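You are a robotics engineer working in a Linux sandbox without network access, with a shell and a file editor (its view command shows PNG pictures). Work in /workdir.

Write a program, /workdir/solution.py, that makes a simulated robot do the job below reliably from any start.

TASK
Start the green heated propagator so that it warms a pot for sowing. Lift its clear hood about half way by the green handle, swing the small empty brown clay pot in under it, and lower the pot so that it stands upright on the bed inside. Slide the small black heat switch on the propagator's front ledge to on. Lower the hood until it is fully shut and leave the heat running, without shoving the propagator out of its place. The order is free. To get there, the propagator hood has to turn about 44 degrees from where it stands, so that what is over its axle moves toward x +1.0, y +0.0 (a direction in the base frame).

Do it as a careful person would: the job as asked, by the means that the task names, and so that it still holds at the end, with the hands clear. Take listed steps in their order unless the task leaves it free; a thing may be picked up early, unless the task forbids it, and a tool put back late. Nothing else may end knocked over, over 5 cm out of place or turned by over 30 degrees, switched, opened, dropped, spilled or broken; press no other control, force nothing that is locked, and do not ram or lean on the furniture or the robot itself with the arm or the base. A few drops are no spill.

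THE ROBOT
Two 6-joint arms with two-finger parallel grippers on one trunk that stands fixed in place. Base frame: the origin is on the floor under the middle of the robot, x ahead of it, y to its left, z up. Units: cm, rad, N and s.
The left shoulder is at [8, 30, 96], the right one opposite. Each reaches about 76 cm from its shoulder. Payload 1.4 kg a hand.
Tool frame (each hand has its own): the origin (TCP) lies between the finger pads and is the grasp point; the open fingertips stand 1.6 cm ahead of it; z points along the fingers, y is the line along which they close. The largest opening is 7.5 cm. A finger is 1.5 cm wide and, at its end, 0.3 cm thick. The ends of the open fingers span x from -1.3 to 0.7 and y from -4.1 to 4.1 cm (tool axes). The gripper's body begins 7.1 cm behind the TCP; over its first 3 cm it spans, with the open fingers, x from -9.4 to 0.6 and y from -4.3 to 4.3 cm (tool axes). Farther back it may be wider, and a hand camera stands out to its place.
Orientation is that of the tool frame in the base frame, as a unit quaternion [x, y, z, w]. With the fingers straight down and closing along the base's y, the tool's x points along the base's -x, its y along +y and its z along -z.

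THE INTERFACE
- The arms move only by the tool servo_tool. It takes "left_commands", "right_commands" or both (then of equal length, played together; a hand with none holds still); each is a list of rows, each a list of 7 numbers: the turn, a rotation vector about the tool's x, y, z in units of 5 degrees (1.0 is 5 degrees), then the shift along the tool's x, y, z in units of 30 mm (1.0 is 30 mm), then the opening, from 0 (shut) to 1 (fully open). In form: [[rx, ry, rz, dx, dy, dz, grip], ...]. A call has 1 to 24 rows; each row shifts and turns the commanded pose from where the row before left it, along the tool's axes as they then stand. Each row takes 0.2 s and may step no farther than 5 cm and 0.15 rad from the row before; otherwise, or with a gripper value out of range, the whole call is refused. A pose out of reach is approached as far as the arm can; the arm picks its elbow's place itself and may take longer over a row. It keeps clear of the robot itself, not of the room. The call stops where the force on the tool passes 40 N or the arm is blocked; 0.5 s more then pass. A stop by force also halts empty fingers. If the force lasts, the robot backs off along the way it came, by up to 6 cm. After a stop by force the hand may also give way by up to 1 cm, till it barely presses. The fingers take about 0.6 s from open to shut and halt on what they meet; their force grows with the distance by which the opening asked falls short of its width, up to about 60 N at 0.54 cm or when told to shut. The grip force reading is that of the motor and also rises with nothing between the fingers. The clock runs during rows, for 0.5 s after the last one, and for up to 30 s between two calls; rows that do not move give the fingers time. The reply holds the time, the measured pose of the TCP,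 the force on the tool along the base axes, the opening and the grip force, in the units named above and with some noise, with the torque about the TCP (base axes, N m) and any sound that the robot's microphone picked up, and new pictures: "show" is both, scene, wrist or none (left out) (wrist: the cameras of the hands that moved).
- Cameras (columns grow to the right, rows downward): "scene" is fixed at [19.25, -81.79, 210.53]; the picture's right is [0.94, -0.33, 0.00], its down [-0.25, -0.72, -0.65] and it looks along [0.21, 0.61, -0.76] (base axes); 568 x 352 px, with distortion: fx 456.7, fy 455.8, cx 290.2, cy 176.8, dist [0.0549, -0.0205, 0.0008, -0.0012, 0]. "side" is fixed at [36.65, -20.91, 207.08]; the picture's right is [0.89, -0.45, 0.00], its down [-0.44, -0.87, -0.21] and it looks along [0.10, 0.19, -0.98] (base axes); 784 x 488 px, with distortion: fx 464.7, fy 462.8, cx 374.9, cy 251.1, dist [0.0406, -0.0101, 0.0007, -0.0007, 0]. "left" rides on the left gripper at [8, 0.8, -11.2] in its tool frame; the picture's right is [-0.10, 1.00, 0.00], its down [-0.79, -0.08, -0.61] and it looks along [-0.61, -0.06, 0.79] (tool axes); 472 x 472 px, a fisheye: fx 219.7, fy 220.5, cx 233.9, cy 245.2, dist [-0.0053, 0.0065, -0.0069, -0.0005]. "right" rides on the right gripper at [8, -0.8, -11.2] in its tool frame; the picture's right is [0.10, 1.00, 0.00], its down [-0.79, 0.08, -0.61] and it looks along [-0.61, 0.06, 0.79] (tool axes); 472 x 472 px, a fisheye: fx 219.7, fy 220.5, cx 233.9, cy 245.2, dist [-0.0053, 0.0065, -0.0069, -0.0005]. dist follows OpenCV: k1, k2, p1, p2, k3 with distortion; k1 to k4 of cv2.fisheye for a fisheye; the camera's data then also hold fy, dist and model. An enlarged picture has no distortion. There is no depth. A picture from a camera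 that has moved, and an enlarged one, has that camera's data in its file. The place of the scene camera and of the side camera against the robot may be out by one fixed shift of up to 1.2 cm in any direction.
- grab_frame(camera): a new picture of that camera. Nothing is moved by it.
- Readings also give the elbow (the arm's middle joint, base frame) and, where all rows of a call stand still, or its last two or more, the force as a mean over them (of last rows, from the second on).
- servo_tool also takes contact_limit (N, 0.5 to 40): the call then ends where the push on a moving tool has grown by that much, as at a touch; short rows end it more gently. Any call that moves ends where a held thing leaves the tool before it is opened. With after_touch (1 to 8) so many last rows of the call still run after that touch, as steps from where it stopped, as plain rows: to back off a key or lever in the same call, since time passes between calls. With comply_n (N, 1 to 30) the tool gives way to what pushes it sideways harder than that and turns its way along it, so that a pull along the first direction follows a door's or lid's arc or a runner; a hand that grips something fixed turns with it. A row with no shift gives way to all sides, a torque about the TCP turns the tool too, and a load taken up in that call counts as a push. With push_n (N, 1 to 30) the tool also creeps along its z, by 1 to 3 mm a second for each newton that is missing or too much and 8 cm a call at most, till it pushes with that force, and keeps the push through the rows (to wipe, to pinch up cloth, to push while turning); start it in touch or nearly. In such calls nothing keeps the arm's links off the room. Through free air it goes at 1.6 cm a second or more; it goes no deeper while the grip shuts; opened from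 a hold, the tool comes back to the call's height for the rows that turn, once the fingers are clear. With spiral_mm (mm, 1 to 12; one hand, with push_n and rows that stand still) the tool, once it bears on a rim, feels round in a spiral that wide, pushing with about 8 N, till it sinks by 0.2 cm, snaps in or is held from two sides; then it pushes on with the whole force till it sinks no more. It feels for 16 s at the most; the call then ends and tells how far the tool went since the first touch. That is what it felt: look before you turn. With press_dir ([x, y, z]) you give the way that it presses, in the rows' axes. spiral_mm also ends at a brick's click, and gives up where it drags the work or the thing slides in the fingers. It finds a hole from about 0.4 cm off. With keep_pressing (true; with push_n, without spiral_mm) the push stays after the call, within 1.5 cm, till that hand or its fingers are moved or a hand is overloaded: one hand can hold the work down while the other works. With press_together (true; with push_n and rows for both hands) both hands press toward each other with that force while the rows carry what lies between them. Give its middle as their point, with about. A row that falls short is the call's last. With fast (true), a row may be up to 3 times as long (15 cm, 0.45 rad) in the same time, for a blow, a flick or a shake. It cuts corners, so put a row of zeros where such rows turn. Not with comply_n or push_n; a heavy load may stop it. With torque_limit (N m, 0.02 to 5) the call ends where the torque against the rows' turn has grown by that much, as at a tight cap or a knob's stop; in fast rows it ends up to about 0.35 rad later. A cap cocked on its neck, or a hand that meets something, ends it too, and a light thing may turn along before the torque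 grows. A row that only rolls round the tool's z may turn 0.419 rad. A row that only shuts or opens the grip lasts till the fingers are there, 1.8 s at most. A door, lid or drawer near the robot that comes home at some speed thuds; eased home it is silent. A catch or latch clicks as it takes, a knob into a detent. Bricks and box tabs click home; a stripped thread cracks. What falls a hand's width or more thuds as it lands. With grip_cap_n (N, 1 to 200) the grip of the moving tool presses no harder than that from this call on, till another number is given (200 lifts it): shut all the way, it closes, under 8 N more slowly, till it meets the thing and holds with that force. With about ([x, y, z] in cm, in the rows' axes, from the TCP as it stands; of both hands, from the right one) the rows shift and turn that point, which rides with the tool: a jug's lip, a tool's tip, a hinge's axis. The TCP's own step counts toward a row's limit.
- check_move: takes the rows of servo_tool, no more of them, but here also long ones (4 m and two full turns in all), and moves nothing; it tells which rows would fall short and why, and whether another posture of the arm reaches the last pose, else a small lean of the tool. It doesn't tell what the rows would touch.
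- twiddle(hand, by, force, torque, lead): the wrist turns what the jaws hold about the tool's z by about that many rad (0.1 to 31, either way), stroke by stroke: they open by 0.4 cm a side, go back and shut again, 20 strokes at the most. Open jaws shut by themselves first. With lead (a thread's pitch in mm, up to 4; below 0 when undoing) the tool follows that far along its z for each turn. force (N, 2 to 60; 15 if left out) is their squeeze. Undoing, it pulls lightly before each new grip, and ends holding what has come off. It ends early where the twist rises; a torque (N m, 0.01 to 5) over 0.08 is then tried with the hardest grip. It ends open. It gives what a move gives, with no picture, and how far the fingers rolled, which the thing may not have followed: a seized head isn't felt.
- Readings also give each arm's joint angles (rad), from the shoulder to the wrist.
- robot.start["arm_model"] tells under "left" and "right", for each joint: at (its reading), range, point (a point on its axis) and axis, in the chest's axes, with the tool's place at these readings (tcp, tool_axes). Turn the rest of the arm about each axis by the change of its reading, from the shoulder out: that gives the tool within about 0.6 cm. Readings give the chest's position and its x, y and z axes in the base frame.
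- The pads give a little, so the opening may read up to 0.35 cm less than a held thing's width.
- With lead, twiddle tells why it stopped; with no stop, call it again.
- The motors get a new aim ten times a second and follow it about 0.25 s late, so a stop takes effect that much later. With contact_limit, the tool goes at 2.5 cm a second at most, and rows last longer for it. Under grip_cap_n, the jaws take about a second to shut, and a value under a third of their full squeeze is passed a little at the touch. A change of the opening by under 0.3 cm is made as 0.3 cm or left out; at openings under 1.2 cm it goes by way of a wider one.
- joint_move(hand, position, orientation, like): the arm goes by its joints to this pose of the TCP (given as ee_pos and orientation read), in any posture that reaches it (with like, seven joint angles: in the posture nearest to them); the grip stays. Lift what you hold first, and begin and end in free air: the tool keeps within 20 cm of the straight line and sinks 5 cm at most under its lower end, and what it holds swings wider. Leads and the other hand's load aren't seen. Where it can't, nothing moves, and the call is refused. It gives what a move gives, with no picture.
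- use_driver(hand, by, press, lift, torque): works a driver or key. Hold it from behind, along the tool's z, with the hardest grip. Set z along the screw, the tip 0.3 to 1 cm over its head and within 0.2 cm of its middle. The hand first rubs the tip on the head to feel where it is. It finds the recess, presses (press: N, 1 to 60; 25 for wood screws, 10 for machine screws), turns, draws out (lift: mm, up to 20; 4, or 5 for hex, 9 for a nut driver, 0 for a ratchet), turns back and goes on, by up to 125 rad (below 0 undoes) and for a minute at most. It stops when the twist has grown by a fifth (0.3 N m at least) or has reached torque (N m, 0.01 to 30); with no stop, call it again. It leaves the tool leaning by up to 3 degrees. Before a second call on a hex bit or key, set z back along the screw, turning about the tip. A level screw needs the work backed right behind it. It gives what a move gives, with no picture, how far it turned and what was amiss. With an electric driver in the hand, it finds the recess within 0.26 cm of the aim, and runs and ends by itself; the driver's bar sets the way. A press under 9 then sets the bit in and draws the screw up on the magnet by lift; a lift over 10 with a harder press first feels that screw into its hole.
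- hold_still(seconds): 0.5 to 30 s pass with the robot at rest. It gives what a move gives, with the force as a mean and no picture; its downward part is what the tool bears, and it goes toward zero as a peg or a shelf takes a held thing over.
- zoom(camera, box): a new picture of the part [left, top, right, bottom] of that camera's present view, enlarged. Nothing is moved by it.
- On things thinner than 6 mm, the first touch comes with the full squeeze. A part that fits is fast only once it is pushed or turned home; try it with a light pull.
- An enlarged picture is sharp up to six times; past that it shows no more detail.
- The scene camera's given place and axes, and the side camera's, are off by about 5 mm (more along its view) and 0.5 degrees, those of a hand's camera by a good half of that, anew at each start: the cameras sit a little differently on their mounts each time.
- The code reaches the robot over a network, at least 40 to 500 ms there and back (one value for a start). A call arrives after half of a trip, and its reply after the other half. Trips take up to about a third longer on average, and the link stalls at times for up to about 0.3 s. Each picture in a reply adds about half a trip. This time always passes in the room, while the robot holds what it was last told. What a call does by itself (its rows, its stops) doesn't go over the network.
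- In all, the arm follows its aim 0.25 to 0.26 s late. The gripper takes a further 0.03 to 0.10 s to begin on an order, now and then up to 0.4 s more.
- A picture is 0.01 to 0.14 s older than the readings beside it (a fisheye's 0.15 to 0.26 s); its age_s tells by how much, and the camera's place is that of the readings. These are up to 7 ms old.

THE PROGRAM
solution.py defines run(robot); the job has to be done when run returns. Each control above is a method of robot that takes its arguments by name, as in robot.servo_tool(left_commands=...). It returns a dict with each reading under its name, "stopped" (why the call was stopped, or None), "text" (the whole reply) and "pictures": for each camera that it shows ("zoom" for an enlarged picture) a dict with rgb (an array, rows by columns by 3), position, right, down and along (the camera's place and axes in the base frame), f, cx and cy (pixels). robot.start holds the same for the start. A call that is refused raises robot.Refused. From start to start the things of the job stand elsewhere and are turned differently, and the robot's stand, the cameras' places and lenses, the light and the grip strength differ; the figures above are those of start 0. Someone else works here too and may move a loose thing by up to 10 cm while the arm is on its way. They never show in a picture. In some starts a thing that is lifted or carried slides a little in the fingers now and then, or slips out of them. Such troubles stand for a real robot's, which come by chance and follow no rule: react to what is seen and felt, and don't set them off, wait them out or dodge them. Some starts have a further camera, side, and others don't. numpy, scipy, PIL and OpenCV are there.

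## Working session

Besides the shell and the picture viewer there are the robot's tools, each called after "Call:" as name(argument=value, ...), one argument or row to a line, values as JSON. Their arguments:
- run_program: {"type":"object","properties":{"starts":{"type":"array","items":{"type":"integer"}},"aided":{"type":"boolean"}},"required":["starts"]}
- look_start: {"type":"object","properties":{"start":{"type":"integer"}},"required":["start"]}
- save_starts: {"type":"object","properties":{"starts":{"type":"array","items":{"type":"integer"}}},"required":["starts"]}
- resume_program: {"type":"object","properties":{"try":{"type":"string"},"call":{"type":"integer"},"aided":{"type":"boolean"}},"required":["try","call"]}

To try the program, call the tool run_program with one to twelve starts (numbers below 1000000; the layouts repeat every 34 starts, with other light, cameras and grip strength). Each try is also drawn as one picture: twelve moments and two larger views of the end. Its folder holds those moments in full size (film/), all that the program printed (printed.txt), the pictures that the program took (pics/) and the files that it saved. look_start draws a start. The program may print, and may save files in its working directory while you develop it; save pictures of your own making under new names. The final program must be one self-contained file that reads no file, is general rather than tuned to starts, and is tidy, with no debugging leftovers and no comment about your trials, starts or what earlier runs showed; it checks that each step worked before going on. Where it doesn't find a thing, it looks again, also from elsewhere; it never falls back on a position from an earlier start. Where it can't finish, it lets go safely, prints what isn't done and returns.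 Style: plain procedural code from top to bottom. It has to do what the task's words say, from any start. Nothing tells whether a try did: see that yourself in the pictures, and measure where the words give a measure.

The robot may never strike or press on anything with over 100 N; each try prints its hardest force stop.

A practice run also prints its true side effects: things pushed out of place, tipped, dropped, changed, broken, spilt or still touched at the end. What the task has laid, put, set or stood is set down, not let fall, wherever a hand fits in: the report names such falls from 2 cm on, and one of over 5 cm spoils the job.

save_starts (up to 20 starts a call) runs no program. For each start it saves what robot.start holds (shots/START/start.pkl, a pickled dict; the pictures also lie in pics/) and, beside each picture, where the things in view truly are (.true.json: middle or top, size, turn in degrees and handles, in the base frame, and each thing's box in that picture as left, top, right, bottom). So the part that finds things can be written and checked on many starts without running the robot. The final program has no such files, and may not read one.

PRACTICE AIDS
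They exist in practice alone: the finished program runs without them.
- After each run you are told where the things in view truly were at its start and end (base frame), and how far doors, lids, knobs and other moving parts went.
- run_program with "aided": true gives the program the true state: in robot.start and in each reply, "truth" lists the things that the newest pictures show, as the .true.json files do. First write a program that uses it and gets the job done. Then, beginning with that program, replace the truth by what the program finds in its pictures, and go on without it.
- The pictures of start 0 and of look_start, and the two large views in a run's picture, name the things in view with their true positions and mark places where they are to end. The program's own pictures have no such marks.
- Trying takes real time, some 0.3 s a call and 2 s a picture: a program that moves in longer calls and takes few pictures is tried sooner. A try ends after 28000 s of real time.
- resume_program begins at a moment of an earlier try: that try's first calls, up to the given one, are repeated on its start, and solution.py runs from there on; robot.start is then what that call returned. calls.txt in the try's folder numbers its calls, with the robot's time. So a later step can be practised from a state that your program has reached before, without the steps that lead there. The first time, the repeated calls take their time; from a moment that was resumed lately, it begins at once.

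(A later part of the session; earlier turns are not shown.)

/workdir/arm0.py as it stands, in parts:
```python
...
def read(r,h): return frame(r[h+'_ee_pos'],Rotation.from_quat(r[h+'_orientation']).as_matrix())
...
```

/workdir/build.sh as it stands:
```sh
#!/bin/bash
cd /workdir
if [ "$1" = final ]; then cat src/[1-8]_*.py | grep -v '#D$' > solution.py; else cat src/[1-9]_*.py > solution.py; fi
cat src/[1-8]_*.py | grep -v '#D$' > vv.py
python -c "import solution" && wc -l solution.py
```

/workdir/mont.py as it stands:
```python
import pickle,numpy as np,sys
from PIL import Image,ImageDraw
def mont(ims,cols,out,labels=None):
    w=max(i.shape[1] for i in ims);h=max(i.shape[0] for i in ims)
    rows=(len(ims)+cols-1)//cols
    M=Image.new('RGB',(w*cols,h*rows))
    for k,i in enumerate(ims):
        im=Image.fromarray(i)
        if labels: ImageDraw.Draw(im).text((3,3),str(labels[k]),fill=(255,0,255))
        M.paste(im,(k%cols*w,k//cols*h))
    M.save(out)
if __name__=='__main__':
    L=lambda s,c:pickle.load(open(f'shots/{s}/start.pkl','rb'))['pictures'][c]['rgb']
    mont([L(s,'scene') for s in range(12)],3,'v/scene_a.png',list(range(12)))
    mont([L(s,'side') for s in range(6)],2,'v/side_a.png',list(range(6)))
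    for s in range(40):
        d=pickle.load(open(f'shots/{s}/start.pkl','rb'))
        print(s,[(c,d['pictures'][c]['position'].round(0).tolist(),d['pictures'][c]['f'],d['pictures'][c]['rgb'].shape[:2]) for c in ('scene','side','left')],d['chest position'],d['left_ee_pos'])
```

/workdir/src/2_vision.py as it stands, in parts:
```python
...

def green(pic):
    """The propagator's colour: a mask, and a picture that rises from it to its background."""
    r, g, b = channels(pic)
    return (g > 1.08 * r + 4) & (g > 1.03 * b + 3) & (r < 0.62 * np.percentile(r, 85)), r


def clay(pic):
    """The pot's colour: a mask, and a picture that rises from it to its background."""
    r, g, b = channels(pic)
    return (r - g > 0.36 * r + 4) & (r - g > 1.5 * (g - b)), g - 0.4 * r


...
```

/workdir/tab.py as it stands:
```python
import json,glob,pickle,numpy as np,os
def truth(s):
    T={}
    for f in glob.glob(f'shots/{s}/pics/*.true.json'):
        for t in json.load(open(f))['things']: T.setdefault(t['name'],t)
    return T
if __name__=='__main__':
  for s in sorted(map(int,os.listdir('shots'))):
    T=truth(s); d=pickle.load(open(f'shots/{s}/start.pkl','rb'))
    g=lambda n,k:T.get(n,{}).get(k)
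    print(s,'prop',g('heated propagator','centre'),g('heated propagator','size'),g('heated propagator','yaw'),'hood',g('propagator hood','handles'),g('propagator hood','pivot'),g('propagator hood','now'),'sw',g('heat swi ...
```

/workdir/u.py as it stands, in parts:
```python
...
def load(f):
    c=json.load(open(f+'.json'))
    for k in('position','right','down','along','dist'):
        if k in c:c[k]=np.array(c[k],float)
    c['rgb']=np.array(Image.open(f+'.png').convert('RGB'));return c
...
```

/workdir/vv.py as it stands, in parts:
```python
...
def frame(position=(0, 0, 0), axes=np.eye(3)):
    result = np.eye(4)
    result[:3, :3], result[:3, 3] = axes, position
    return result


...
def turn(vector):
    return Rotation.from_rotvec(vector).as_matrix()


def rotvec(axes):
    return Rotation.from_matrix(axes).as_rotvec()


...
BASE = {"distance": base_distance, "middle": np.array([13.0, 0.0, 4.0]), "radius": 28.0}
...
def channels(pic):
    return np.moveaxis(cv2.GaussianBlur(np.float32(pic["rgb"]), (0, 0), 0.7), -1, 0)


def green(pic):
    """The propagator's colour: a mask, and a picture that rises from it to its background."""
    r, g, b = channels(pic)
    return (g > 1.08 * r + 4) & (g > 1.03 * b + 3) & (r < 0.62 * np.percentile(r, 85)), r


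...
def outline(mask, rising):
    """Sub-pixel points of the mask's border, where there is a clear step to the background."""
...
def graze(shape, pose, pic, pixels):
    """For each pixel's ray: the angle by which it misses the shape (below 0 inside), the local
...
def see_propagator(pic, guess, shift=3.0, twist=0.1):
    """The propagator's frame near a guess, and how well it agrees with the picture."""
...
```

```bash
cd /workdir && for s in 0 10; do echo == $s; grep -A3 -B1 tips runs/009_start$s/log.txt | grep -E 'tips|TRUE|gf' | cut -c1-170; sed -n '/swing_hood<lift/,$p' runs/009_start$s/log.txt | grep -v -E 'pic |mount|sight pot|check' | sed 's/<p[a-z]*_pot//; s/hood 4[0-9.]* sw 1.4//' | cut -c1-170; done
```

```text
== 0
#17 t=21 l settle<slide_switch<switch_on at [52.7  14.57 94.99] lag [-0.19  0.13 -0.1 ] trim [ 0.2 -0.2  0. ] F=[-2  2 -1] w=7.5 gf=0.1   
   tips [-2.   -4.65  5.72] [ -2.03 -12.15   5.73]
#18 t=24 l slide_switch<switch_on at [52.78 14.29 93.83] lag [0.2  0.23 0.6 ] trim [ 0.2 -0.2  0. ] F=[-3  2  3] w=7.5 gf=0.1   
   tips [-1.67 -4.39  5.45] [ -2.22 -11.68   3.82]
#20 t=27 l slide_switch<switch_on at [52.85 14.06 93.9 ] lag [0.27 0.   0.67] trim [ 0.2 -0.2  0. ] F=[0 1 2] w=5.3 gf=35.8   
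      TRUE hood -0.0 sw 1.4 prop [69.0, 23.1, 90.7] 0.0 pot [57.4, -34.0, 90.5] tilt 0
   tips [-1.6  -5.82  5.27] [ -2.03 -10.98   4.14]
#22 t=29 l travel<relax<slide_switch<switch_on at [52.83 14.14 93.97] lag [-0.02  0.08  0.07] trim [0. 0. 0.] F=[ 1  0 -1] w=5.3 gf=35.5   
#23 t=31 l set_opening<slide_switch<switch_on at [52.83 14.14 93.97] lag [-0.02  0.08  0.07] trim [0. 0. 0.] F=[0 0 0] w=6.8 gf=0.1   
#24 t=34 l slide_switch<switch_on at [47.05 15.22 96.64] lag [ 0.36 -0.11  0.01] trim [0. 0. 0.] F=[ 4 -2  0] w=6.8 gf=0.1   
#35 t=54 l swing_hood<lift_hood at [ 66.86  23.49 123.53] lag [-2.05 -0.36 -2.22] trim [ 0.3 -0.  -0.2] F=[-8  1 -4] w=1.0 gf=0.4   
      TRUE  prop [69.0, 23.1, 90.7] 0.0 pot [57.4, -34.0, 90.5] tilt 0
#36 t=56 l swing_hood<lift_hood at [ 68.8   23.55 124.95] lag [-0.11 -0.3  -0.8 ] trim [ 0.3 -0.  -0.2] F=[-8  1 -4] w=1.0 gf=0.6   
      TRUE  prop [69.0, 23.1, 90.7] 0.0 pot [57.4, -34.0, 90.5] tilt 0
   hood angle 49.68
#38 t=59 r travel<find_pot at [ 36.17 -29.02 109.6 ] lag [ 0.17 -0.02 -0.4 ] trim [0. 0. 0.] F=[ 1 -1  0] w=7.5 gf=0.1   
      TRUE  prop [69.0, 23.1, 90.7] 0.0 pot [57.4, -34.0, 90.5] tilt 0
   search pot [ 57.25 -34.    86.01] [-2.3 -0.  -0.1] 0.9
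   sight prop [53.3  23.35 84.03] [-2.3  2.1  2.1] 0.89
#41 t=62 r travel at [ 50.29 -34.84 101.32] lag [-0.01  0.33  0.51] trim [0. 0. 0.] F=[0 0 2] w=3.6 gf=0.1   
#43 t=65 r pick_pot at [ 56.83 -37.01  99.59] lag [-0.23  0.27  0.02] trim [0. 0. 0.] F=[-7  2 -3] w=3.6 gf=0.0   
#44 t=67 r settle at [ 57.05 -37.3   96.66] lag [0.01 0.15 0.59] trim [0. 0. 0.] F=[1 1 2] w=3.6 gf=0.0   
#45 t=68 r settle at [ 57.05 -37.44  96.06] lag [0.02 0.16 0.58] trim [-0.  -0.1 -0.6] F=[1 0 1] w=3.6 gf=0.0   
#47 t=70 r pick_pot at [ 57.04 -37.41  95.38] lag [-0.13  0.05  0.15] trim [-0.  -0.1 -0.6] F=[-3  2  0] w=3.6 gf=0.0   
#48 t=72 r settle at [ 57.22 -37.51  92.38] lag [0.11 0.11 0.65] trim [-0.  -0.1 -0.6] F=[0 1 3] w=3.6 gf=0.1   
   tool in grasp [-0.07 -0.18  0.03] [ 0.2 -1.2  0.2] 0.0
#50 t=74 r set_opening at [ 57.23 -37.5   92.4 ] lag [0.12 0.12 0.67] trim [-0.  -0.1 -0.6] F=[0 0 2] w=1.5 gf=0.5   
      TRUE  prop [69.0, 23.1, 90.7] 0.0 pot [57.5, -34.2, 90.6] tilt 1
#51 t=76 r set_opening at [ 57.32 -37.46  92.45] lag [0.21 0.16 0.72] trim [-0.  -0.1 -0.6] F=[-1  1  3] w=0.9 gf=60.2   
      TRUE  prop [69.0, 23.1, 90.7] 0.0 pot [57.6, -34.3, 90.6] tilt 1
   tool in pot [ 0.48 -3.06  5.83] [ 5.9 34.4  2. ] 0.9
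#53 t=79 r pick_pot at [ 56.78 -37.29  96.49] lag [-0.54  0.17 -1.96] trim [0. 0. 2.] F=[ 0 -1 -3] w=0.9 gf=59.7   
      TRUE  prop [69.0, 23.1, 90.7] 0.0 pot [56.9, -34.2, 94.5] tilt 2
   tool in pot [ 0.49 -3.04  5.85] [ 6.3 35.   2.4] 0.9
#55 t=84 r place_pot at [ 64.54 -10.58  97.93] lag [-0.55 -0.5  -1.11] trim [0. 0. 2.] F=[-5 -3 -2] w=0.8 gf=60.3   
      TRUE  prop [69.0, 23.1, 90.7] 0.0 pot [63.5, -7.5, 95.9] tilt 13
   sight prop [53.02 23.44 83.63] [0.8 0.7 2.7] 0.45
   choice (7, 0)
   choice (7, np.int64(6))
#59 t=86 r settle at [64.28 -8.68 99.35] lag [-0.35 -0.53 -0.9 ] trim [0. 0. 2.] F=[-7 -2 -3] w=0.8 gf=60.0   
      TRUE  prop [69.0, 23.1, 90.7] 0.0 pot [62.9, -5.6, 97.4] tilt 11
#60 t=88 r settle at [64.42 -8.16 98.04] lag [-0.57 -0.55 -1.1 ] trim [0.4 0.5 0.9] F=[-4 -2 -1] w=0.8 gf=60.3   
      TRUE  prop [69.0, 23.1, 90.7] 0.0 pot [63.0, -5.1, 96.0] tilt 10
   sight prop [53.61 23.17 84.51] [-1.1  0.   0.1] 0.47
   tool in pot [ 0.17 -3.19  5.95] [ 6.8 38.3  1.5] 0.8
   pot in prop [  9.93 -28.3    7.11] [ 2.3 -7.2 33.7] 0.0
#63 t=92 r place_pot at [ 63.27   0.19 100.28] lag [ 1.34 -6.73 -0.69] trim [0.4 0.5 0.9] F=[-1 -8  3] w=0.8 gf=59.8   
      TRUE  prop [69.4, 25.8, 90.7] -2.0 pot [63.1, 2.1, 97.3] tilt 9
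   sight prop [53.97 22.92 85.5 ] [ 0.3  0.1 -2.1] 0.6
   tool in pot [ 0.31 -3.17  5.96] [ 6.7 39.2  2. ] 0.8
   pot in prop [  9.41 -20.33   8.48] [-10.   -3.3  31.1] 0.0
#66 t=95 r settle at [63.65  0.16 99.72] lag [ 1.85 -5.94 -1.05] trim [0.4 0.5 0.9] F=[ 7 -4  2] w=0.8 gf=59.9   
      TRUE  prop [69.5, 26.1, 90.7] -2.0 pot [63.1, 2.4, 96.9] tilt 8
#67 t=96 r settle at [62.87  0.47 99.52] lag [ 2.93 -6.59 -1.41] trim [-1.5  1.5  1.1] F=[ 6 -4  1] w=0.8 gf=60.3   
      TRUE  prop [69.5, 26.5, 90.7] -3.0 pot [62.2, 2.9, 96.8] tilt 8
#68 t=98 r settle at [62.83  0.93 97.81] lag [ 2.32 -6.41  1.4 ] trim [-1.5  1.5  1.1] F=[-3 -9  3] w=0.8 gf=60.0   
      TRUE  prop [69.6, 27.0, 90.7] -3.0 pot [62.6, 3.0, 95.0] tilt 6
#69 t=100 r settle at [63.28  0.65 94.19] lag [ 2.77 -6.69  0.23] trim [-1.5  1.5 -1.4] F=[ 4 -7  2] w=0.8 gf=60.1   
      TRUE  prop [69.7, 27.5, 90.7] -4.0 pot [62.5, 3.0, 91.5] tilt 5
#70 t=102 r settle at [62.96  0.85 94.41] lag [ 2.45 -6.49 -0.72] trim [-1.5  1.5 -0.2] F=[ -5 -12  -2] w=0.8 gf=60.5   
      TRUE  prop [69.7, 27.6, 90.7] -4.0 pot [62.2, 3.1, 91.6] tilt 5
#71 t=103 r settle at [62.5   1.09 94.7 ] lag [ 1.99 -6.25 -1.38] trim [-1.5  1.5  0.7] F=[-3 -9 -1] w=0.8 gf=60.4   
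      TRUE  prop [69.7, 27.6, 90.7] -4.0 pot [62.1, 3.1, 91.7] tilt 5
#72 t=104 r settle at [62.17  1.15 95.04] lag [ 1.66 -6.19 -1.7 ] trim [-1.5  1.5  1.4] F=[-1 -8 -1] w=0.8 gf=60.3   
      TRUE  prop [69.7, 27.6, 90.7] -4.0 pot [61.7, 3.2, 92.1] tilt 5
   pot in prop [  7.58 -19.39   3.37] [-7.9  3.4 30.3] 0.0
#73 t=106 r set_down at [62.08  1.23 95.1 ] lag [ 1.57 -6.11 -0.94] trim [-1.5  1.5  1.4] F=[ 4 -6  3] w=0.8 gf=60.4   
#74 t=108 r set_down at [62.47  1.08 94.9 ] lag [ 1.96 -6.26 -0.44] trim [-1.5  1.5  1.4] F=[ 6 -5  4] w=0.8 gf=59.9   
      TRUE  prop [69.7, 27.6, 90.7] -4.0 pot [61.8, 3.2, 92.1] tilt 5
#75 t=109 r set_down at [62.75  0.93 94.73] lag [ 2.24 -6.41  0.09] trim [-1.5  1.5  1.4] F=[ 6 -5  2] w=0.8 gf=60.7   
      TRUE  prop [69.7, 27.6, 90.7] -4.0 pot [61.8, 3.3, 92.0] tilt 4
#76 t=112 r travel<relax<set_down at [62.59  0.37 94.13] lag [-0.16 -0.56 -0.6 ] trim [0. 0. 0.] F=[-12  -8  -3] w=0.8 gf=59.5   
      TRUE  prop [69.7, 27.6, 90.7] -4.0 pot [61.4, 3.2, 91.5] tilt 5
#77 t=114 r set_opening<set_down at [62.69  0.47 94.6 ] lag [-0.06 -0.46 -0.13] trim [0. 0. 0.] F=[-5 -4 -2] w=1.6 gf=0.1   
      TRUE  prop [69.7, 27.6, 90.7] -4.0 pot [61.3, 3.0, 90.6] tilt 1
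#78 t=116 r set_opening<set_down at [62.71  0.6  94.65] lag [-0.04 -0.33 -0.08] trim [0. 0. 0.] F=[-4 -2 -1] w=3.18 gf=0.1   
      TRUE  prop [69.7, 27.6, 90.7] -4.0 pot [61.3, 3.0, 90.5] tilt 0
#79 t=118 r set_down at [61.94  0.13 99.18] lag [ 1.03  0.01 -3.13] trim [0. 0. 0.] F=[-2 -2  0] w=3.18 gf=0.1  ['right hand out of reach, approached as far as the arm ca
#80 t=120 r travel at [ 50.15   1.35 105.65] lag [ 0.28  0.33 -1.53] trim [0. 0. 0.] F=[3 1 1] w=3.18 gf=0.0   
#82 t=124 r travel at [ 36.35 -28.68 109.73] lag [ 0.35  0.32 -0.27] trim [0. 0. 0.] F=[3 1 3] w=3.18 gf=0.0   
      TRUE  prop [69.7, 27.6, 90.7] -4.0 pot [61.3, 3.0, 90.5] tilt 0
#83 t=130 l swing_hood<shut_hood at [ 53.19  24.57 104.03] lag [ 0.04  1.39 -0.14] trim [ 0.3 -0.  -0.2] F=[ 0 -1  0] w=1.0 gf=0.1 stopped in row 23 (left hand): the held
      TRUE hood 3.6 sw 1.4 prop [69.3, 26.7, 90.7] -3.0 pot [61.3, 2.3, 90.5] tilt 0
#84 t=131 l swing_hood<shut_hood at [ 52.93  24.18 103.95] lag [ 0.07  0.95 -0.41] trim [0. 0. 0.] F=[3 2 1] w=1.02 gf=2.3   
      TRUE hood 3.4 sw 1.4 prop [69.3, 26.7, 90.7] -3.0 pot [61.3, 2.3, 90.5] tilt 0
   hood angle 3.47
#85 t=135 l swing_hood<shut_hood at [ 52.32  23.78 101.8 ] lag [0.22 0.64 2.15] trim [0. 0. 0.] F=[4 1 4] w=1.0 gf=60.1   
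      TRUE hood -0.0 sw 1.4 prop [69.3, 26.7, 90.7] -3.0 pot [61.3, 2.3, 90.5] tilt 0
   hood angle -0.3
#86 t=136 l travel<relax<shut_hood at [ 52.3   23.89 101.9 ] lag [-0.02  0.11  0.1 ] trim [0. 0. 0.] F=[0 2 1] w=0.98 gf=59.9   
#87 t=138 l set_opening<shut_hood at [ 52.35  23.8  101.89] lag [0.03 0.02 0.09] trim [0. 0. 0.] F=[-1  1  0] w=3.48 gf=0.1   
#88 t=141 l shut_hood at [ 43.58  22.89 101.92] lag [ 0.18 -0.09  0.16] trim [0. 0. 0.] F=[ 3 -1  0] w=3.48 gf=0.1   
#89 t=145 l travel<heat_is_on at [ 43.24  19.88 103.04] lag [-0.2  -0.12  0.24] trim [0. 0. 0.] F=[-2  0  0] w=7.48 gf=0.0   
   sight prop [55.65 25.17 89.15] [ 1.8 -0.7  0.2] 0.59
   switch -1.17 False hood -1.4
== 10
#17 t=14 l settle<slide_switch<switch_on at [53.38 24.71 94.18] lag [-0.09  0.26  0.1 ] trim [ 0.2 -0.3 -0. ] F=[-4  2  1] w=7.49 gf=0.1   
   tips [-1.91 -4.58  5.9 ] [ -1.94 -12.07   5.87]
#18 t=17 l slide_switch<switch_on at [53.32 24.46 92.92] lag [0.23 0.36 0.69] trim [ 0.2 -0.3 -0. ] F=[-2  0  2] w=7.49 gf=0.0   
   tips [-1.77 -4.37  5.43] [ -2.24 -11.66   3.81]
#20 t=19 l slide_switch<switch_on at [53.33 24.23 92.99] lag [0.24 0.13 0.76] trim [ 0.2 -0.3 -0. ] F=[0 0 1] w=5.28 gf=33.2   
      TRUE hood -0.0 sw 1.4 prop [69.0, 33.0, 90.7] 0.0 pot [55.7, -27.8, 90.5] tilt 0
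   tips [-1.66 -5.86  5.23] [ -2.05 -10.99   4.06]
#22 t=20 l travel<relax<slide_switch<switch_on at [53.34 24.29 93.03] lag [0.01 0.06 0.04] trim [0. 0. 0.] F=[0 0 0] w=5.28 gf=33.0   
#23 t=22 l set_opening<slide_switch<switch_on at [53.34 24.27 93.02] lag [0.01 0.04 0.03] trim [0. 0. 0.] F=[0 1 0] w=6.77 gf=0.1   
#24 t=24 l slide_switch<switch_on at [47.36 25.21 95.8 ] lag [ 0.03 -0.06 -0.08] trim [0. 0. 0.] F=[ 2  0 -1] w=6.77 gf=0.1   
#35 t=41 l swing_hood<lift_hood at [ 68.51  33.12 122.45] lag [-2.1  -0.01 -1.75] trim [ 0.2 -0.  -0.2] F=[-12   1  -4] w=0.96 gf=0.8   
      TRUE  prop [69.1, 33.1, 90.7] 0.0 pot [55.7, -27.8, 90.5] tilt 0
#36 t=42 l swing_hood<lift_hood at [ 70.28  33.18 123.74] lag [-0.33  0.05 -0.46] trim [ 0.2 -0.  -0.2] F=[-8  0 -2] w=0.94 gf=0.7   
      TRUE  prop [69.1, 33.1, 90.7] 0.0 pot [55.7, -27.8, 90.5] tilt 0
   hood angle 49.6
#38 t=44 r travel<find_pot at [ 36.02 -29.14 109.42] lag [ 0.02 -0.14 -0.58] trim [0. 0. 0.] F=[ 0 -1 -3] w=7.49 gf=0.0   
   search pot [ 56.53 -26.56  87.21] [ 1.4 -1.6  0.1] 0.87
   sight prop [55.26 35.17 88.68] [ 1.2 -0.5  1.5] 0.87
#41 t=47 r travel at [ 49.35 -29.7  102.21] lag [-0.17 -0.04  0.51] trim [0. 0. 0.] F=[-1  0  2] w=3.6 gf=0.1   
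#43 t=48 r pick_pot at [ 55.42 -30.92 100.99] lag [-0.34  0.17  0.21] trim [0. 0. 0.] F=[-6  1 -1] w=3.6 gf=0.0   
#44 t=50 r settle at [ 55.97 -30.95  97.99] lag [0.03 0.13 0.7 ] trim [0. 0. 0.] F=[-1  0  1] w=3.6 gf=0.0   
#45 t=51 r settle at [ 55.94 -31.01  97.26] lag [0.04 0.19 0.68] trim [-0.  -0.1 -0.7] F=[0 0 2] w=3.6 gf=0.1   
#47 t=52 r pick_pot at [ 55.7  -31.25  96.66] lag [-0.    0.32  0.62] trim [-0.  -0.1 -0.7] F=[1 0 1] w=3.6 gf=0.0   
#48 t=54 r settle at [ 55.94 -31.31  93.29] lag [0.09 0.25 0.75] trim [-0.  -0.1 -0.7] F=[0 0 2] w=3.6 gf=0.1   
   tool in grasp [-0.06  0.18  0.18] [-0.5 -1.5  0.1] 0.0
#50 t=55 r set_opening at [ 55.94 -31.29  93.29] lag [0.09 0.27 0.75] trim [-0.  -0.1 -0.7] F=[0 0 2] w=1.49 gf=0.1   
      TRUE  prop [69.1, 33.1, 90.7] 0.0 pot [55.8, -27.9, 90.5] tilt 0
#51 t=57 r set_opening at [ 56.13 -31.32  93.51] lag [0.28 0.24 0.97] trim [-0.  -0.1 -0.7] F=[-1  1  4] w=0.89 gf=50.3   
      TRUE  prop [69.1, 33.1, 90.7] 0.0 pot [56.5, -27.8, 90.7] tilt 4
   tool in pot [ 0.13 -3.09  5.85] [ 5.6 36.1  1.4] 0.89
#53 t=59 r pick_pot at [ 55.65 -31.24  97.65] lag [-0.48  0.08 -1.86] trim [0. 0. 2.] F=[ 0  0 -3] w=0.79 gf=50.0   
      TRUE  prop [69.1, 33.1, 90.7] 0.0 pot [56.0, -27.9, 94.6] tilt 3
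   tool in pot [ 0.11 -3.16  5.87] [ 7.  38.1  2. ] 0.79
#55 t=63 r place_pot at [66.35  0.58 99.28] lag [-0.31 -0.45 -0.78] trim [0. 0. 2.] F=[-10  -4  -3] w=0.79 gf=49.9   
      TRUE  prop [69.1, 33.1, 90.7] 0.0 pot [65.4, 3.7, 96.2] tilt 11
   sight prop [55.32 34.9  87.92] [ 0.3 -1.3  1.8] 0.81
   choice (np.float64(6.5), np.int64(20))
   choice (np.float64(6.5), np.int64(26))
#59 t=65 r settle at [ 64.55   1.81 102.83] lag [ 0.09 -0.33 -2.75] trim [0. 0. 2.] F=[9 5 0] w=0.79 gf=50.5   
      TRUE  prop [69.1, 33.1, 90.7] 0.0 pot [63.9, 5.1, 99.6] tilt 22
#60 t=66 r settle at [ 64.35   2.11 103.05] lag [-0.03 -0.37 -3.29] trim [-0.1  0.3  2.8] F=[ 2  1 -3] w=0.79 gf=50.1   
      TRUE  prop [69.1, 33.1, 90.7] 0.0 pot [63.7, 5.5, 99.8] tilt 22
#61 t=67 r settle at [ 64.43   2.21 103.86] lag [-0.06 -0.3  -3.01] trim [0.  0.4 3.3] F=[ 0 -2 -4] w=0.79 gf=49.8   
      TRUE  prop [69.1, 33.1, 90.7] 0.0 pot [63.8, 5.6, 100.7] tilt 23
   sight prop [55.5  33.57 87.76] [ 0.1 -1.6  0.6] 0.87
   tool in pot [-0.09 -3.17  5.86] [ 7.9 37.8 -0.6] 0.79
   pot in prop [  9.22 -27.59  10.44] [  6.7 -21.1  28.8] 0.0
#64 t=70 r place_pot at [ 60.96  15.26 105.78] lag [-0.15 -0.24 -1.03] trim [0.  0.4 3.3] F=[-3 -4 -2] w=0.79 gf=49.8   
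      TRUE  prop [69.1, 33.1, 90.7] 0.0 pot [60.4, 18.6, 102.5] tilt 25
   sight prop [56.15 33.64 87.9 ] [ 0.4 -1.2  0.8] 0.69
   tool in pot [-0.09 -3.15  5.88] [ 7.9 38.  -0.9] 0.79
   pot in prop [  5.5  -14.53  12.45] [  5.7 -24.1  25.8] 0.0
#67 t=72 r settle at [ 61.6   15.51 104.97] lag [-0.32 -0.03 -1.05] trim [0.  0.4 3.3] F=[-13 -11  -5] w=0.79 gf=49.6   
      TRUE  prop [69.1, 33.1, 90.7] 0.0 pot [60.8, 19.0, 101.8] tilt 25
#68 t=73 r settle at [ 61.87  15.31 100.21] lag [-0.34  0.11 -3.58] trim [0.3 0.  1.1] F=[ 6  6 -1] w=0.79 gf=50.0   
      TRUE  prop [69.1, 33.1, 90.7] 0.0 pot [61.0, 18.8, 96.8] tilt 22
#69 t=74 r settle at [ 62.02  15.03 105.99] lag [-0.21 -0.03 -0.32] trim [ 0.3 -0.1  3.6] F=[-5 -5 -2] w=0.79 gf=50.1   
      TRUE  prop [69.1, 33.1, 90.7] 0.0 pot [61.3, 18.7, 102.8] tilt 26
#70 t=75 r settle at [61.8  15.16 99.62] lag [-0.3  -0.04 -3.44] trim [0.2 0.  0.3] F=[15 13  0] w=0.79 gf=50.4   
      TRUE  prop [69.1, 33.1, 90.7] 0.0 pot [61.1, 18.5, 96.1] tilt 22
#71 t=77 r settle at [ 61.91  15.09 105.72] lag [-0.28 -0.12 -0.45] trim [0.3 0.  3.4] F=[-6 -5 -2] w=0.79 gf=50.3   
      TRUE  prop [69.1, 33.1, 90.7] 0.0 pot [61.2, 18.7, 102.6] tilt 26
#72 t=78 r settle at [61.94 15.09 99.69] lag [-0.24 -0.2  -3.5 ] trim [0.3 0.1 0.5] F=[7 7 0] w=0.79 gf=49.9   
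      TRUE  prop [69.1, 33.1, 90.7] 0.0 pot [61.1, 18.6, 96.2] tilt 22
#73 t=79 r settle at [62.19 15.38 99.61] lag [-0.52 -0.29 -2.38] trim [0.2 0.2 3.5] F=[-3 -2 -3] w=0.79 gf=50.1   
      TRUE  prop [69.1, 33.1, 90.7] 0.0 pot [61.0, 18.6, 96.1] tilt 18
#74 t=80 r settle at [62.47 15.55 99.24] lag [-0.53 -0.22 -1.63] trim [0.5 0.3 2.4] F=[-3 -3 -2] w=0.79 gf=50.1   
      TRUE  prop [69.1, 33.1, 90.7] 0.0 pot [61.3, 18.8, 95.8] tilt 19
#75 t=81 r settle at [62.66 15.6  97.55] lag [-0.35 -0.1  -2.57] trim [0.5 0.2 1.6] F=[9 8 0] w=0.79 gf=50.2   
      TRUE  prop [69.1, 33.1, 90.7] 0.0 pot [61.6, 18.9, 94.1] tilt 18
#76 t=82 r settle at [62.53 15.45 98.23] lag [-0.3  -0.13 -2.83] trim [0.4 0.1 2.6] F=[ 6  6 -1] w=0.79 gf=49.9   
      TRUE  prop [69.1, 33.1, 90.7] 0.0 pot [61.5, 18.8, 94.8] tilt 18
   pot in prop [  6.39 -14.74   4.63] [  3.7 -17.5  25.2] 0.0
#77 t=84 r set_down at [62.39 15.34 97.54] lag [-0.44 -0.24 -2.82] trim [0.4 0.1 2.6] F=[8 6 0] w=0.79 gf=50.1   
      TRUE  prop [69.1, 33.1, 90.7] 0.0 pot [61.3, 18.7, 94.1] tilt 18
#78 t=85 r set_down at [62.46 15.39 97.49] lag [-0.37 -0.19 -2.17] trim [0.4 0.1 2.6] F=[8 7 0] w=0.79 gf=49.8   
      TRUE  prop [69.1, 33.1, 90.7] 0.0 pot [61.4, 18.8, 94.1] tilt 19
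#79 t=86 r set_down at [62.61 15.54 97.47] lag [-0.22 -0.04 -1.49] trim [0.4 0.1 2.6] F=[6 7 1] w=0.79 gf=50.2   
      TRUE  prop [69.1, 33.1, 90.7] 0.0 pot [61.6, 19.0, 94.1] tilt 20
#80 t=88 r set_down at [62.63 15.55 97.47] lag [-0.2  -0.03 -0.79] trim [0.4 0.1 2.6] F=[10  8  2] w=0.79 gf=50.1   
      TRUE  prop [69.1, 33.1, 90.7] 0.0 pot [61.7, 19.0, 94.1] tilt 21
#81 t=89 r set_down at [62.72 15.58 97.42] lag [-0.11  0.   -0.14] trim [0.4 0.1 2.6] F=[9 9 3] w=0.79 gf=49.3   
      TRUE  prop [69.1, 33.1, 90.7] 0.0 pot [61.8, 19.1, 94.2] tilt 22
#82 t=91 r travel at [ 59.22  12.94 101.98] lag [ 6.64  2.38 -7.48] trim [0. 0. 0.] F=[-6 -6  0] w=0.79 gf=49.8  ['right hand out of reach, approached as far as the arm c
      TRUE  prop [68.9, 33.0, 90.7] 0.0 pot [57.9, 15.4, 98.5] tilt 11
RETRY
#84 t=92 r set_opening at [ 59.34  13.1  101.77] lag [ 0.12  0.16 -0.21] trim [0. 0. 0.] F=[2 1 0] w=3.19 gf=0.1   
      TRUE  prop [68.9, 33.0, 90.7] 0.0 pot [58.3, 15.6, 98.0] tilt 1
#85 t=93 r travel at [ 57.4   13.34 103.94] lag [ 2.06  0.24 -5.83] trim [0. 0. 0.] F=[ 4  1 -1] w=3.19 gf=0.1  ['right hand out of reach, approached as far as the arm ca
      TRUE  prop [68.9, 33.0, 90.7] 0.0 pot [58.8, 16.1, 97.5] tilt 20
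#86 t=97 r travel<find_pot at [ 36.05 -28.88 110.09] lag [0.05 0.12 0.09] trim [0. 0. 0.] F=[ 0  0 -2] w=7.46 gf=0.0   
      TRUE  prop [68.9, 33.0, 90.7] 0.0 pot [61.3, 33.0, 93.1] tilt 84
   search pot [71.18 48.97 88.42] [ 0.1 -0.1  0. ] 0.3
#88 t=99 r travel<find_pot at [ 35.73 -20.04 114.72] lag [-0.27 -0.04  0.72] trim [0. 0. 0.] F=[-4 -2 -6] w=7.46 gf=0.0   
   search pot [69.45 48.34 86.45] [-0.3 -0.4  0.1] 0.3
#90 t=102 r travel<find_pot at [ 35.76 -42.07 114.42] lag [-0.24 -0.07  0.42] trim [0. 0. 0.] F=[-2  2 -5] w=7.46 gf=0.0   
   search pot None
#92 t=102 r travel<find_pot at [ 36.43 -40.2  115.32] lag [ -3.57 -11.2   -4.68] trim [0. 0. 0.] F=[-4  1 -7] w=7.46 gf=0.0  ['right hand out of reach, approached as far 
   search pot None
```

View /workdir/runs/009_start10/film.png

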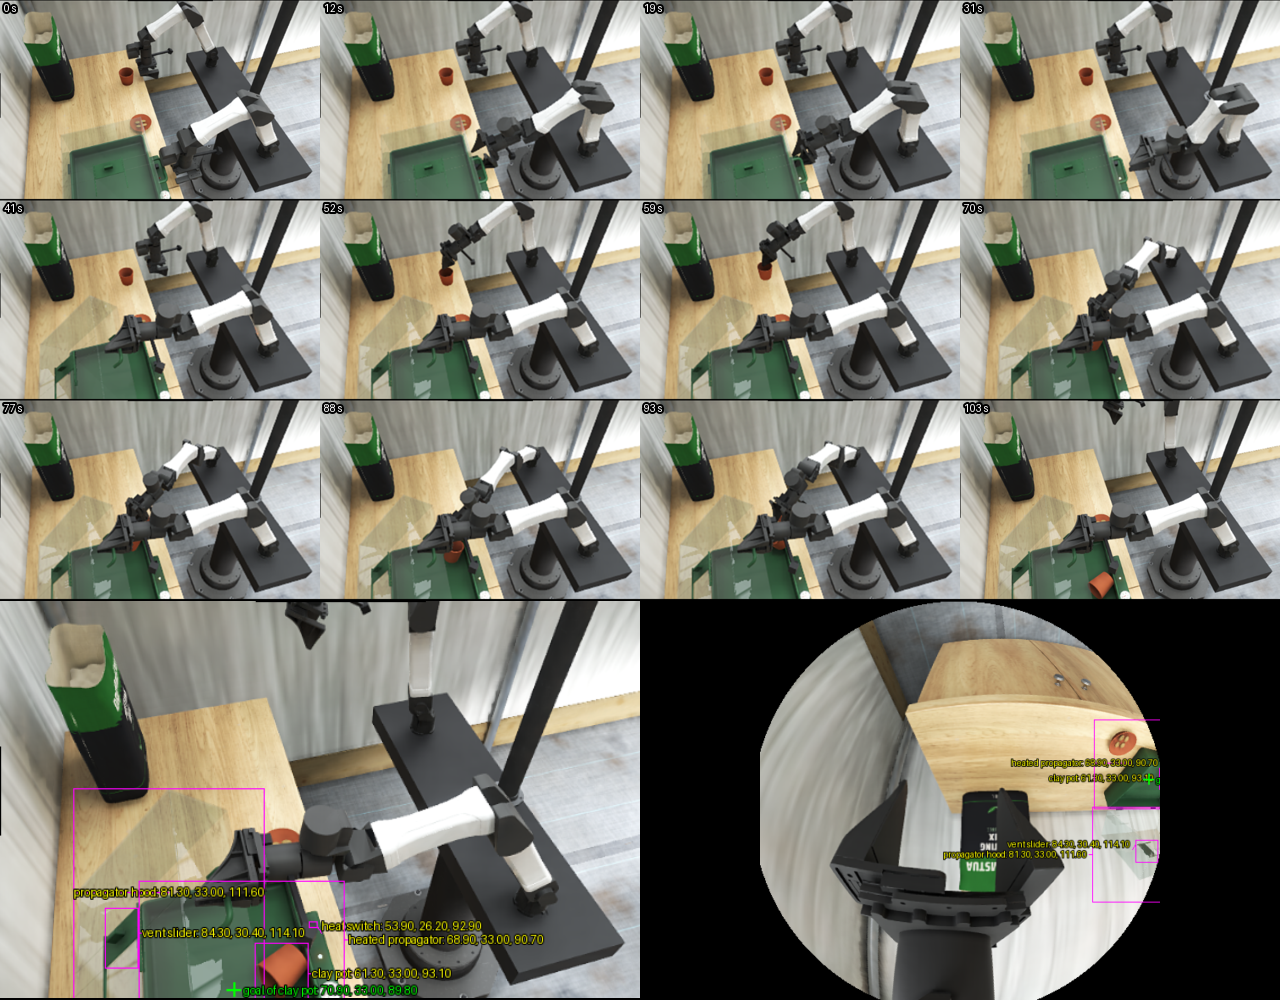

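```bash
cd /workdir && python - <<'EOF'
from tab import truth
import collections
N=collections.defaultdict(list)
for s in range(40):
    T=truth(s); yc=T['heated propagator']['centre'][1]
    for n,t in T.items():
        c=t.get('centre') or t.get('top'); N[n].append((s,c[0],round(c[1]-yc,1),c[2],t.get('size')))
for n,v in N.items(): print(n,len(v),v[0],v[-1])
EOF
```

```text
propagator hood 40 (0, 70.7, 0.0, 102.8, None) (39, 70.7, 0.0, 102.8, None)
clay pot 40 (0, 57.4, -57.0, 90.5, [7.6, 7.4, 7.0]) (39, 50.8, -56.7, 90.5, [7.6, 7.4, 7.0])
propagator bed 38 (0, 71.0, 0.0, 89.8, [27.6, 39.6]) (39, 71.0, 0.0, 89.8, [27.6, 39.6])
heat switch 40 (0, 54.0, -5.5, 92.9, None) (39, 54.0, -5.5, 92.9, None)
broad bean seed 40 (0, 53.6, -32.1, 87.7, [2.4, 1.5, 0.7]) (39, 53.6, -32.1, 87.7, [2.4, 1.5, 0.7])
bean saucer 40 (0, 55.0, -31.0, 88.0, [10.0, 9.8, 2.1]) (39, 55.0, -31.0, 88.0, [10.0, 9.8, 2.1])
heated propagator 40 (0, 69.0, 0.0, 90.7, [34.0, 42.0, 7.5]) (39, 69.0, 0.0, 90.7, [34.0, 42.0, 7.5])
vent slider 40 (0, 71.0, -2.5, 106.7, None) (39, 71.0, -2.5, 106.7, None)
top chest drawer 36 (0, 69.3, 32.0, 74.4, None) (39, 69.3, 32.0, 74.4, None)
right store cupboard door 38 (0, 50.7, -65.7, 49.0, None) (38, 50.7, -65.7, 49.0, None)
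soaking saucer 33 (0, 59.0, 45.0, 89.0, [15.6, 15.2, 4.1]) (39, 59.0, 45.0, 89.0, [15.6, 15.2, 4.1])
second chest drawer 1 (9, 69.3, 32.0, 60.9, None) (9, 69.3, 32.0, 60.9, None)
left store cupboard door 1 (10, 50.7, -20.7, 49.0, None) (10, 50.7, -20.7, 49.0, None)
```

```bash
cd /workdir && cat > ov.py <<'EOF'
import pickle,numpy as np,cv2
from vv import *
from mont import mont
np.set_printoptions(suppress=True,precision=2,linewidth=200)
def L(run,n): return pickle.load(open(f'runs/{run}/p{n:03d}.pkl','rb'))
def F(p,r): return frame(p,turn(np.radians(r)))
def show(T): return f"{T[:3,3].round(2)} {np.degrees(rotvec(T[:3,:3])).round(1)}"
def draw(pic,items,pts=None):
    im=np.ascontiguousarray(pic['rgb']).copy()
    v,u=np.mgrid[0:472:2,0:472:2];g=np.column_stack([u.ravel(),v.ravel()])
    for shape,T in items:
        m=(graze(shape,T,pic,g)[0]).reshape(u.shape);m=cv2.warpAffine(np.float32(m),np.array([[2.,0,0],[0,2,0]]),(472,472),borderMode=cv2.BORDER_REPLICATE)<0
        im[m&~ndimage.binary_erosion(m,border_value=1)]=(0,255,255)
    if pts is not None:
        for x,y in np.round(pts).astype(int).clip(0,471): im[y,x]=(255,0,255)
    return np.ascontiguousarray(im[::-1,::-1])
EOF
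cat > t8.py <<'EOF'
from ov import *
ims=[]
for run,n,g in (('009_start0',56,F([53.3,23.35,84.03],[-2.3,2.1,2.1])),('009_start0',90,F([55.7,23.05,88.14],[-.8,-1.5,1.2])),('009_start10',65,F([55.5,33.57,87.76],[0,-1.6,.6]))):
    pic=L(run,n)['pic'];P,s=see_propagator(pic,g,2.0);print(show(P),s)
    ims.append(draw(pic,[(BASE,P)],outline(*green(pic))))
mont(ims,3,'v/a.png',['']*3)
EOF
python t8.py
```

```text
[53.07 23.39 83.62] [0.8 0.7 2.5] 0.4502822405557968
[55.59 25.12 89.19] [ 1.8 -0.7  0.2] 0.5963587818300532
[56.16 33.64 87.9 ] [ 0.4 -1.2  0.8] 0.6888451701750934
```

View /workdir/v/a.png

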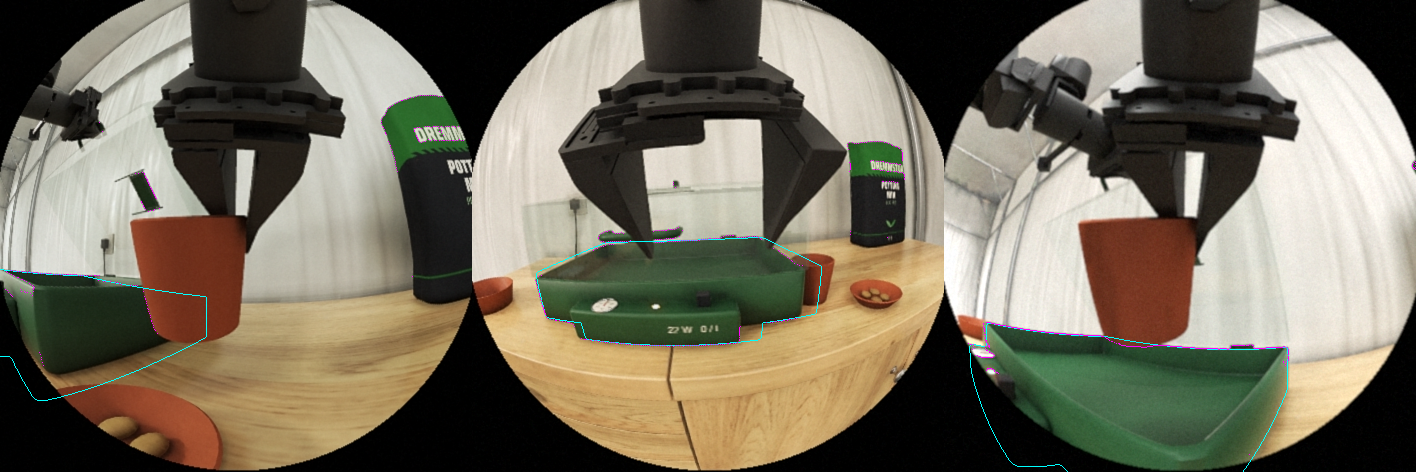

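```bash
cd /workdir && cat > t8.py <<'EOF'
from ov import *
ims=[];b=[]
for run,n in (('009_start0',56),('009_start0',90),('009_start10',65)):
    pic=L(run,n)['pic'];m,_=green(pic);r,g,bl=channels(pic)
    im=pic['rgb'].copy();im[m]=(im[m]*0.5+(0,0,127)).astype(np.uint8);ims.append(np.ascontiguousarray(im[::-1,::-1][200:]))
    q=np.clip(128+400*(r-g)/(r+g+10),0,255).astype(np.uint8);b.append(np.ascontiguousarray(np.dstack([q]*3)[::-1,::-1][200:]))
mont(ims+b,3,'v/a.png',['']*6)
pic=L('009_start0',56)['pic'];print(pic['rgb'][::-1,::-1][350:368,100].tolist())
pic=L('009_start10',65)['pic'];print(pic['rgb'][::-1,::-1][430,275:300].tolist())
EOF
python t8.py
```

```text
[[25, 32, 18], [25, 32, 17], [22, 29, 15], [24, 30, 17], [23, 29, 15], [22, 28, 14], [22, 26, 14], [20, 25, 13], [21, 26, 13], [21, 25, 13], [18, 20, 10], [17, 19, 8], [16, 16, 6], [16, 12, 2], [33, 24, 10], [64, 50, 32], [75, 57, 35], [80, 59, 34]]
[[65, 93, 67], [61, 91, 63], [57, 90, 64], [56, 90, 63], [58, 91, 63], [58, 89, 61], [53, 87, 57], [54, 88, 59], [52, 85, 58], [55, 91, 59], [53, 88, 55], [56, 89, 56], [57, 89, 56], [55, 88, 52], [56, 86, 54], [53, 83, 51], [54, 84, 52], [53, 84, 50], [52, 82, 48], [51, 81, 48], [51, 78, 44], [55, 82, 46], [61, 87, 53], [61, 87, 55], [64, 89, 56]]
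```

View /workdir/v/a.png

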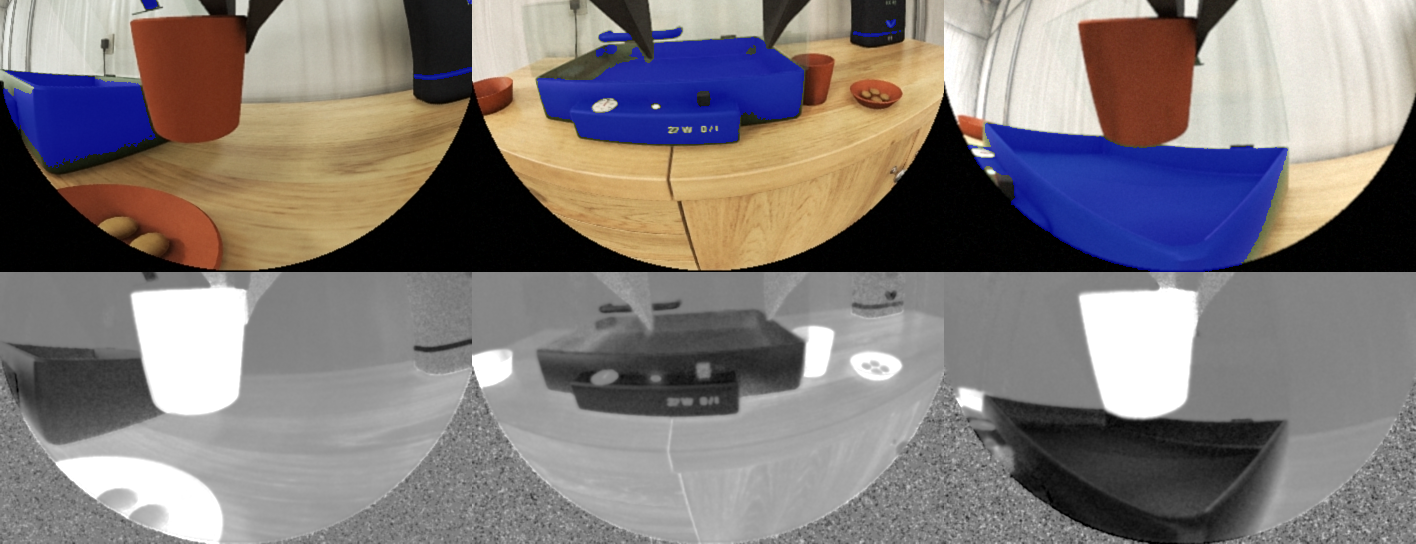

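```bash
cd /workdir && python - <<'EOF'
s=open('src/2_vision.py').read()
old=s[s.index('def green(pic)'):s.index('def clay(pic)')]
new='''def green(pic):
    """The propagator's colour: a mask, and a picture that rises from it to its background."""
    r, g, b = channels(pic)
    dark = r < 0.62 * np.percentile(r, 85)
    plain = ndimage.binary_opening(dark & (g > 1.08 * r + 4) & (g > 1.03 * b + 3))
    shaded = dark & (g > 0.98 * r - 1) & (g > b + 4)
    return ndimage.binary_dilation(plain, iterations=15, mask=ndimage.binary_erosion(shaded)), r


'''
open('src/2_vision.py','w').write(s.replace(old,new))
EOF
./build.sh; cat > t8.py <<'EOF'
from ov import *
ims=[]
for run,n,g in (('009_start0',56,F([53.3,23.35,84.03],[-2.3,2.1,2.1])),('009_start0',90,F([55.7,23.05,88.14],[-.8,-1.5,1.2])),('009_start10',65,F([55.5,33.57,87.76],[0,-1.6,.6])),
  ('008_start0',15,F([55.95,22.92,88.17],[-.7,0,1])),('008_start0',40,F([55.73,23.05,88.14],[-.8,-1.5,1.2])),('009_start10',15,F([56.5,33,87.2],[0,0,0]))):
    pic=L(run,n)['pic'];P,s=see_propagator(pic,g,2.0);print(show(P),s)
    ims.append(draw(pic,[(BASE,P)],outline(*green(pic))))
mont(ims,3,'v/a.png',['']*6)
EOF
python t8.py
```

```text
755 solution.py
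[53.29 23.41 84.74] [-2.5  0.3  1. ] 0.6081969746398586
[55.47 25.7  89.25] [ 0.3 -0.2 -1.9] 0.5733951206215074
[55.85 33.91 87.89] [ 0.3 -1.3  0.2] 0.7032293377120963
[56.03 22.95 88.15] [-0.5 -0.8  0.8] 0.7605690338947674
[55.69 22.95 88.1 ] [-0.7 -1.6  1.2] 0.6750950981309467
[56.2  33.26 87.26] [0.7 1.3 1.6] 0.9050963932267556
```

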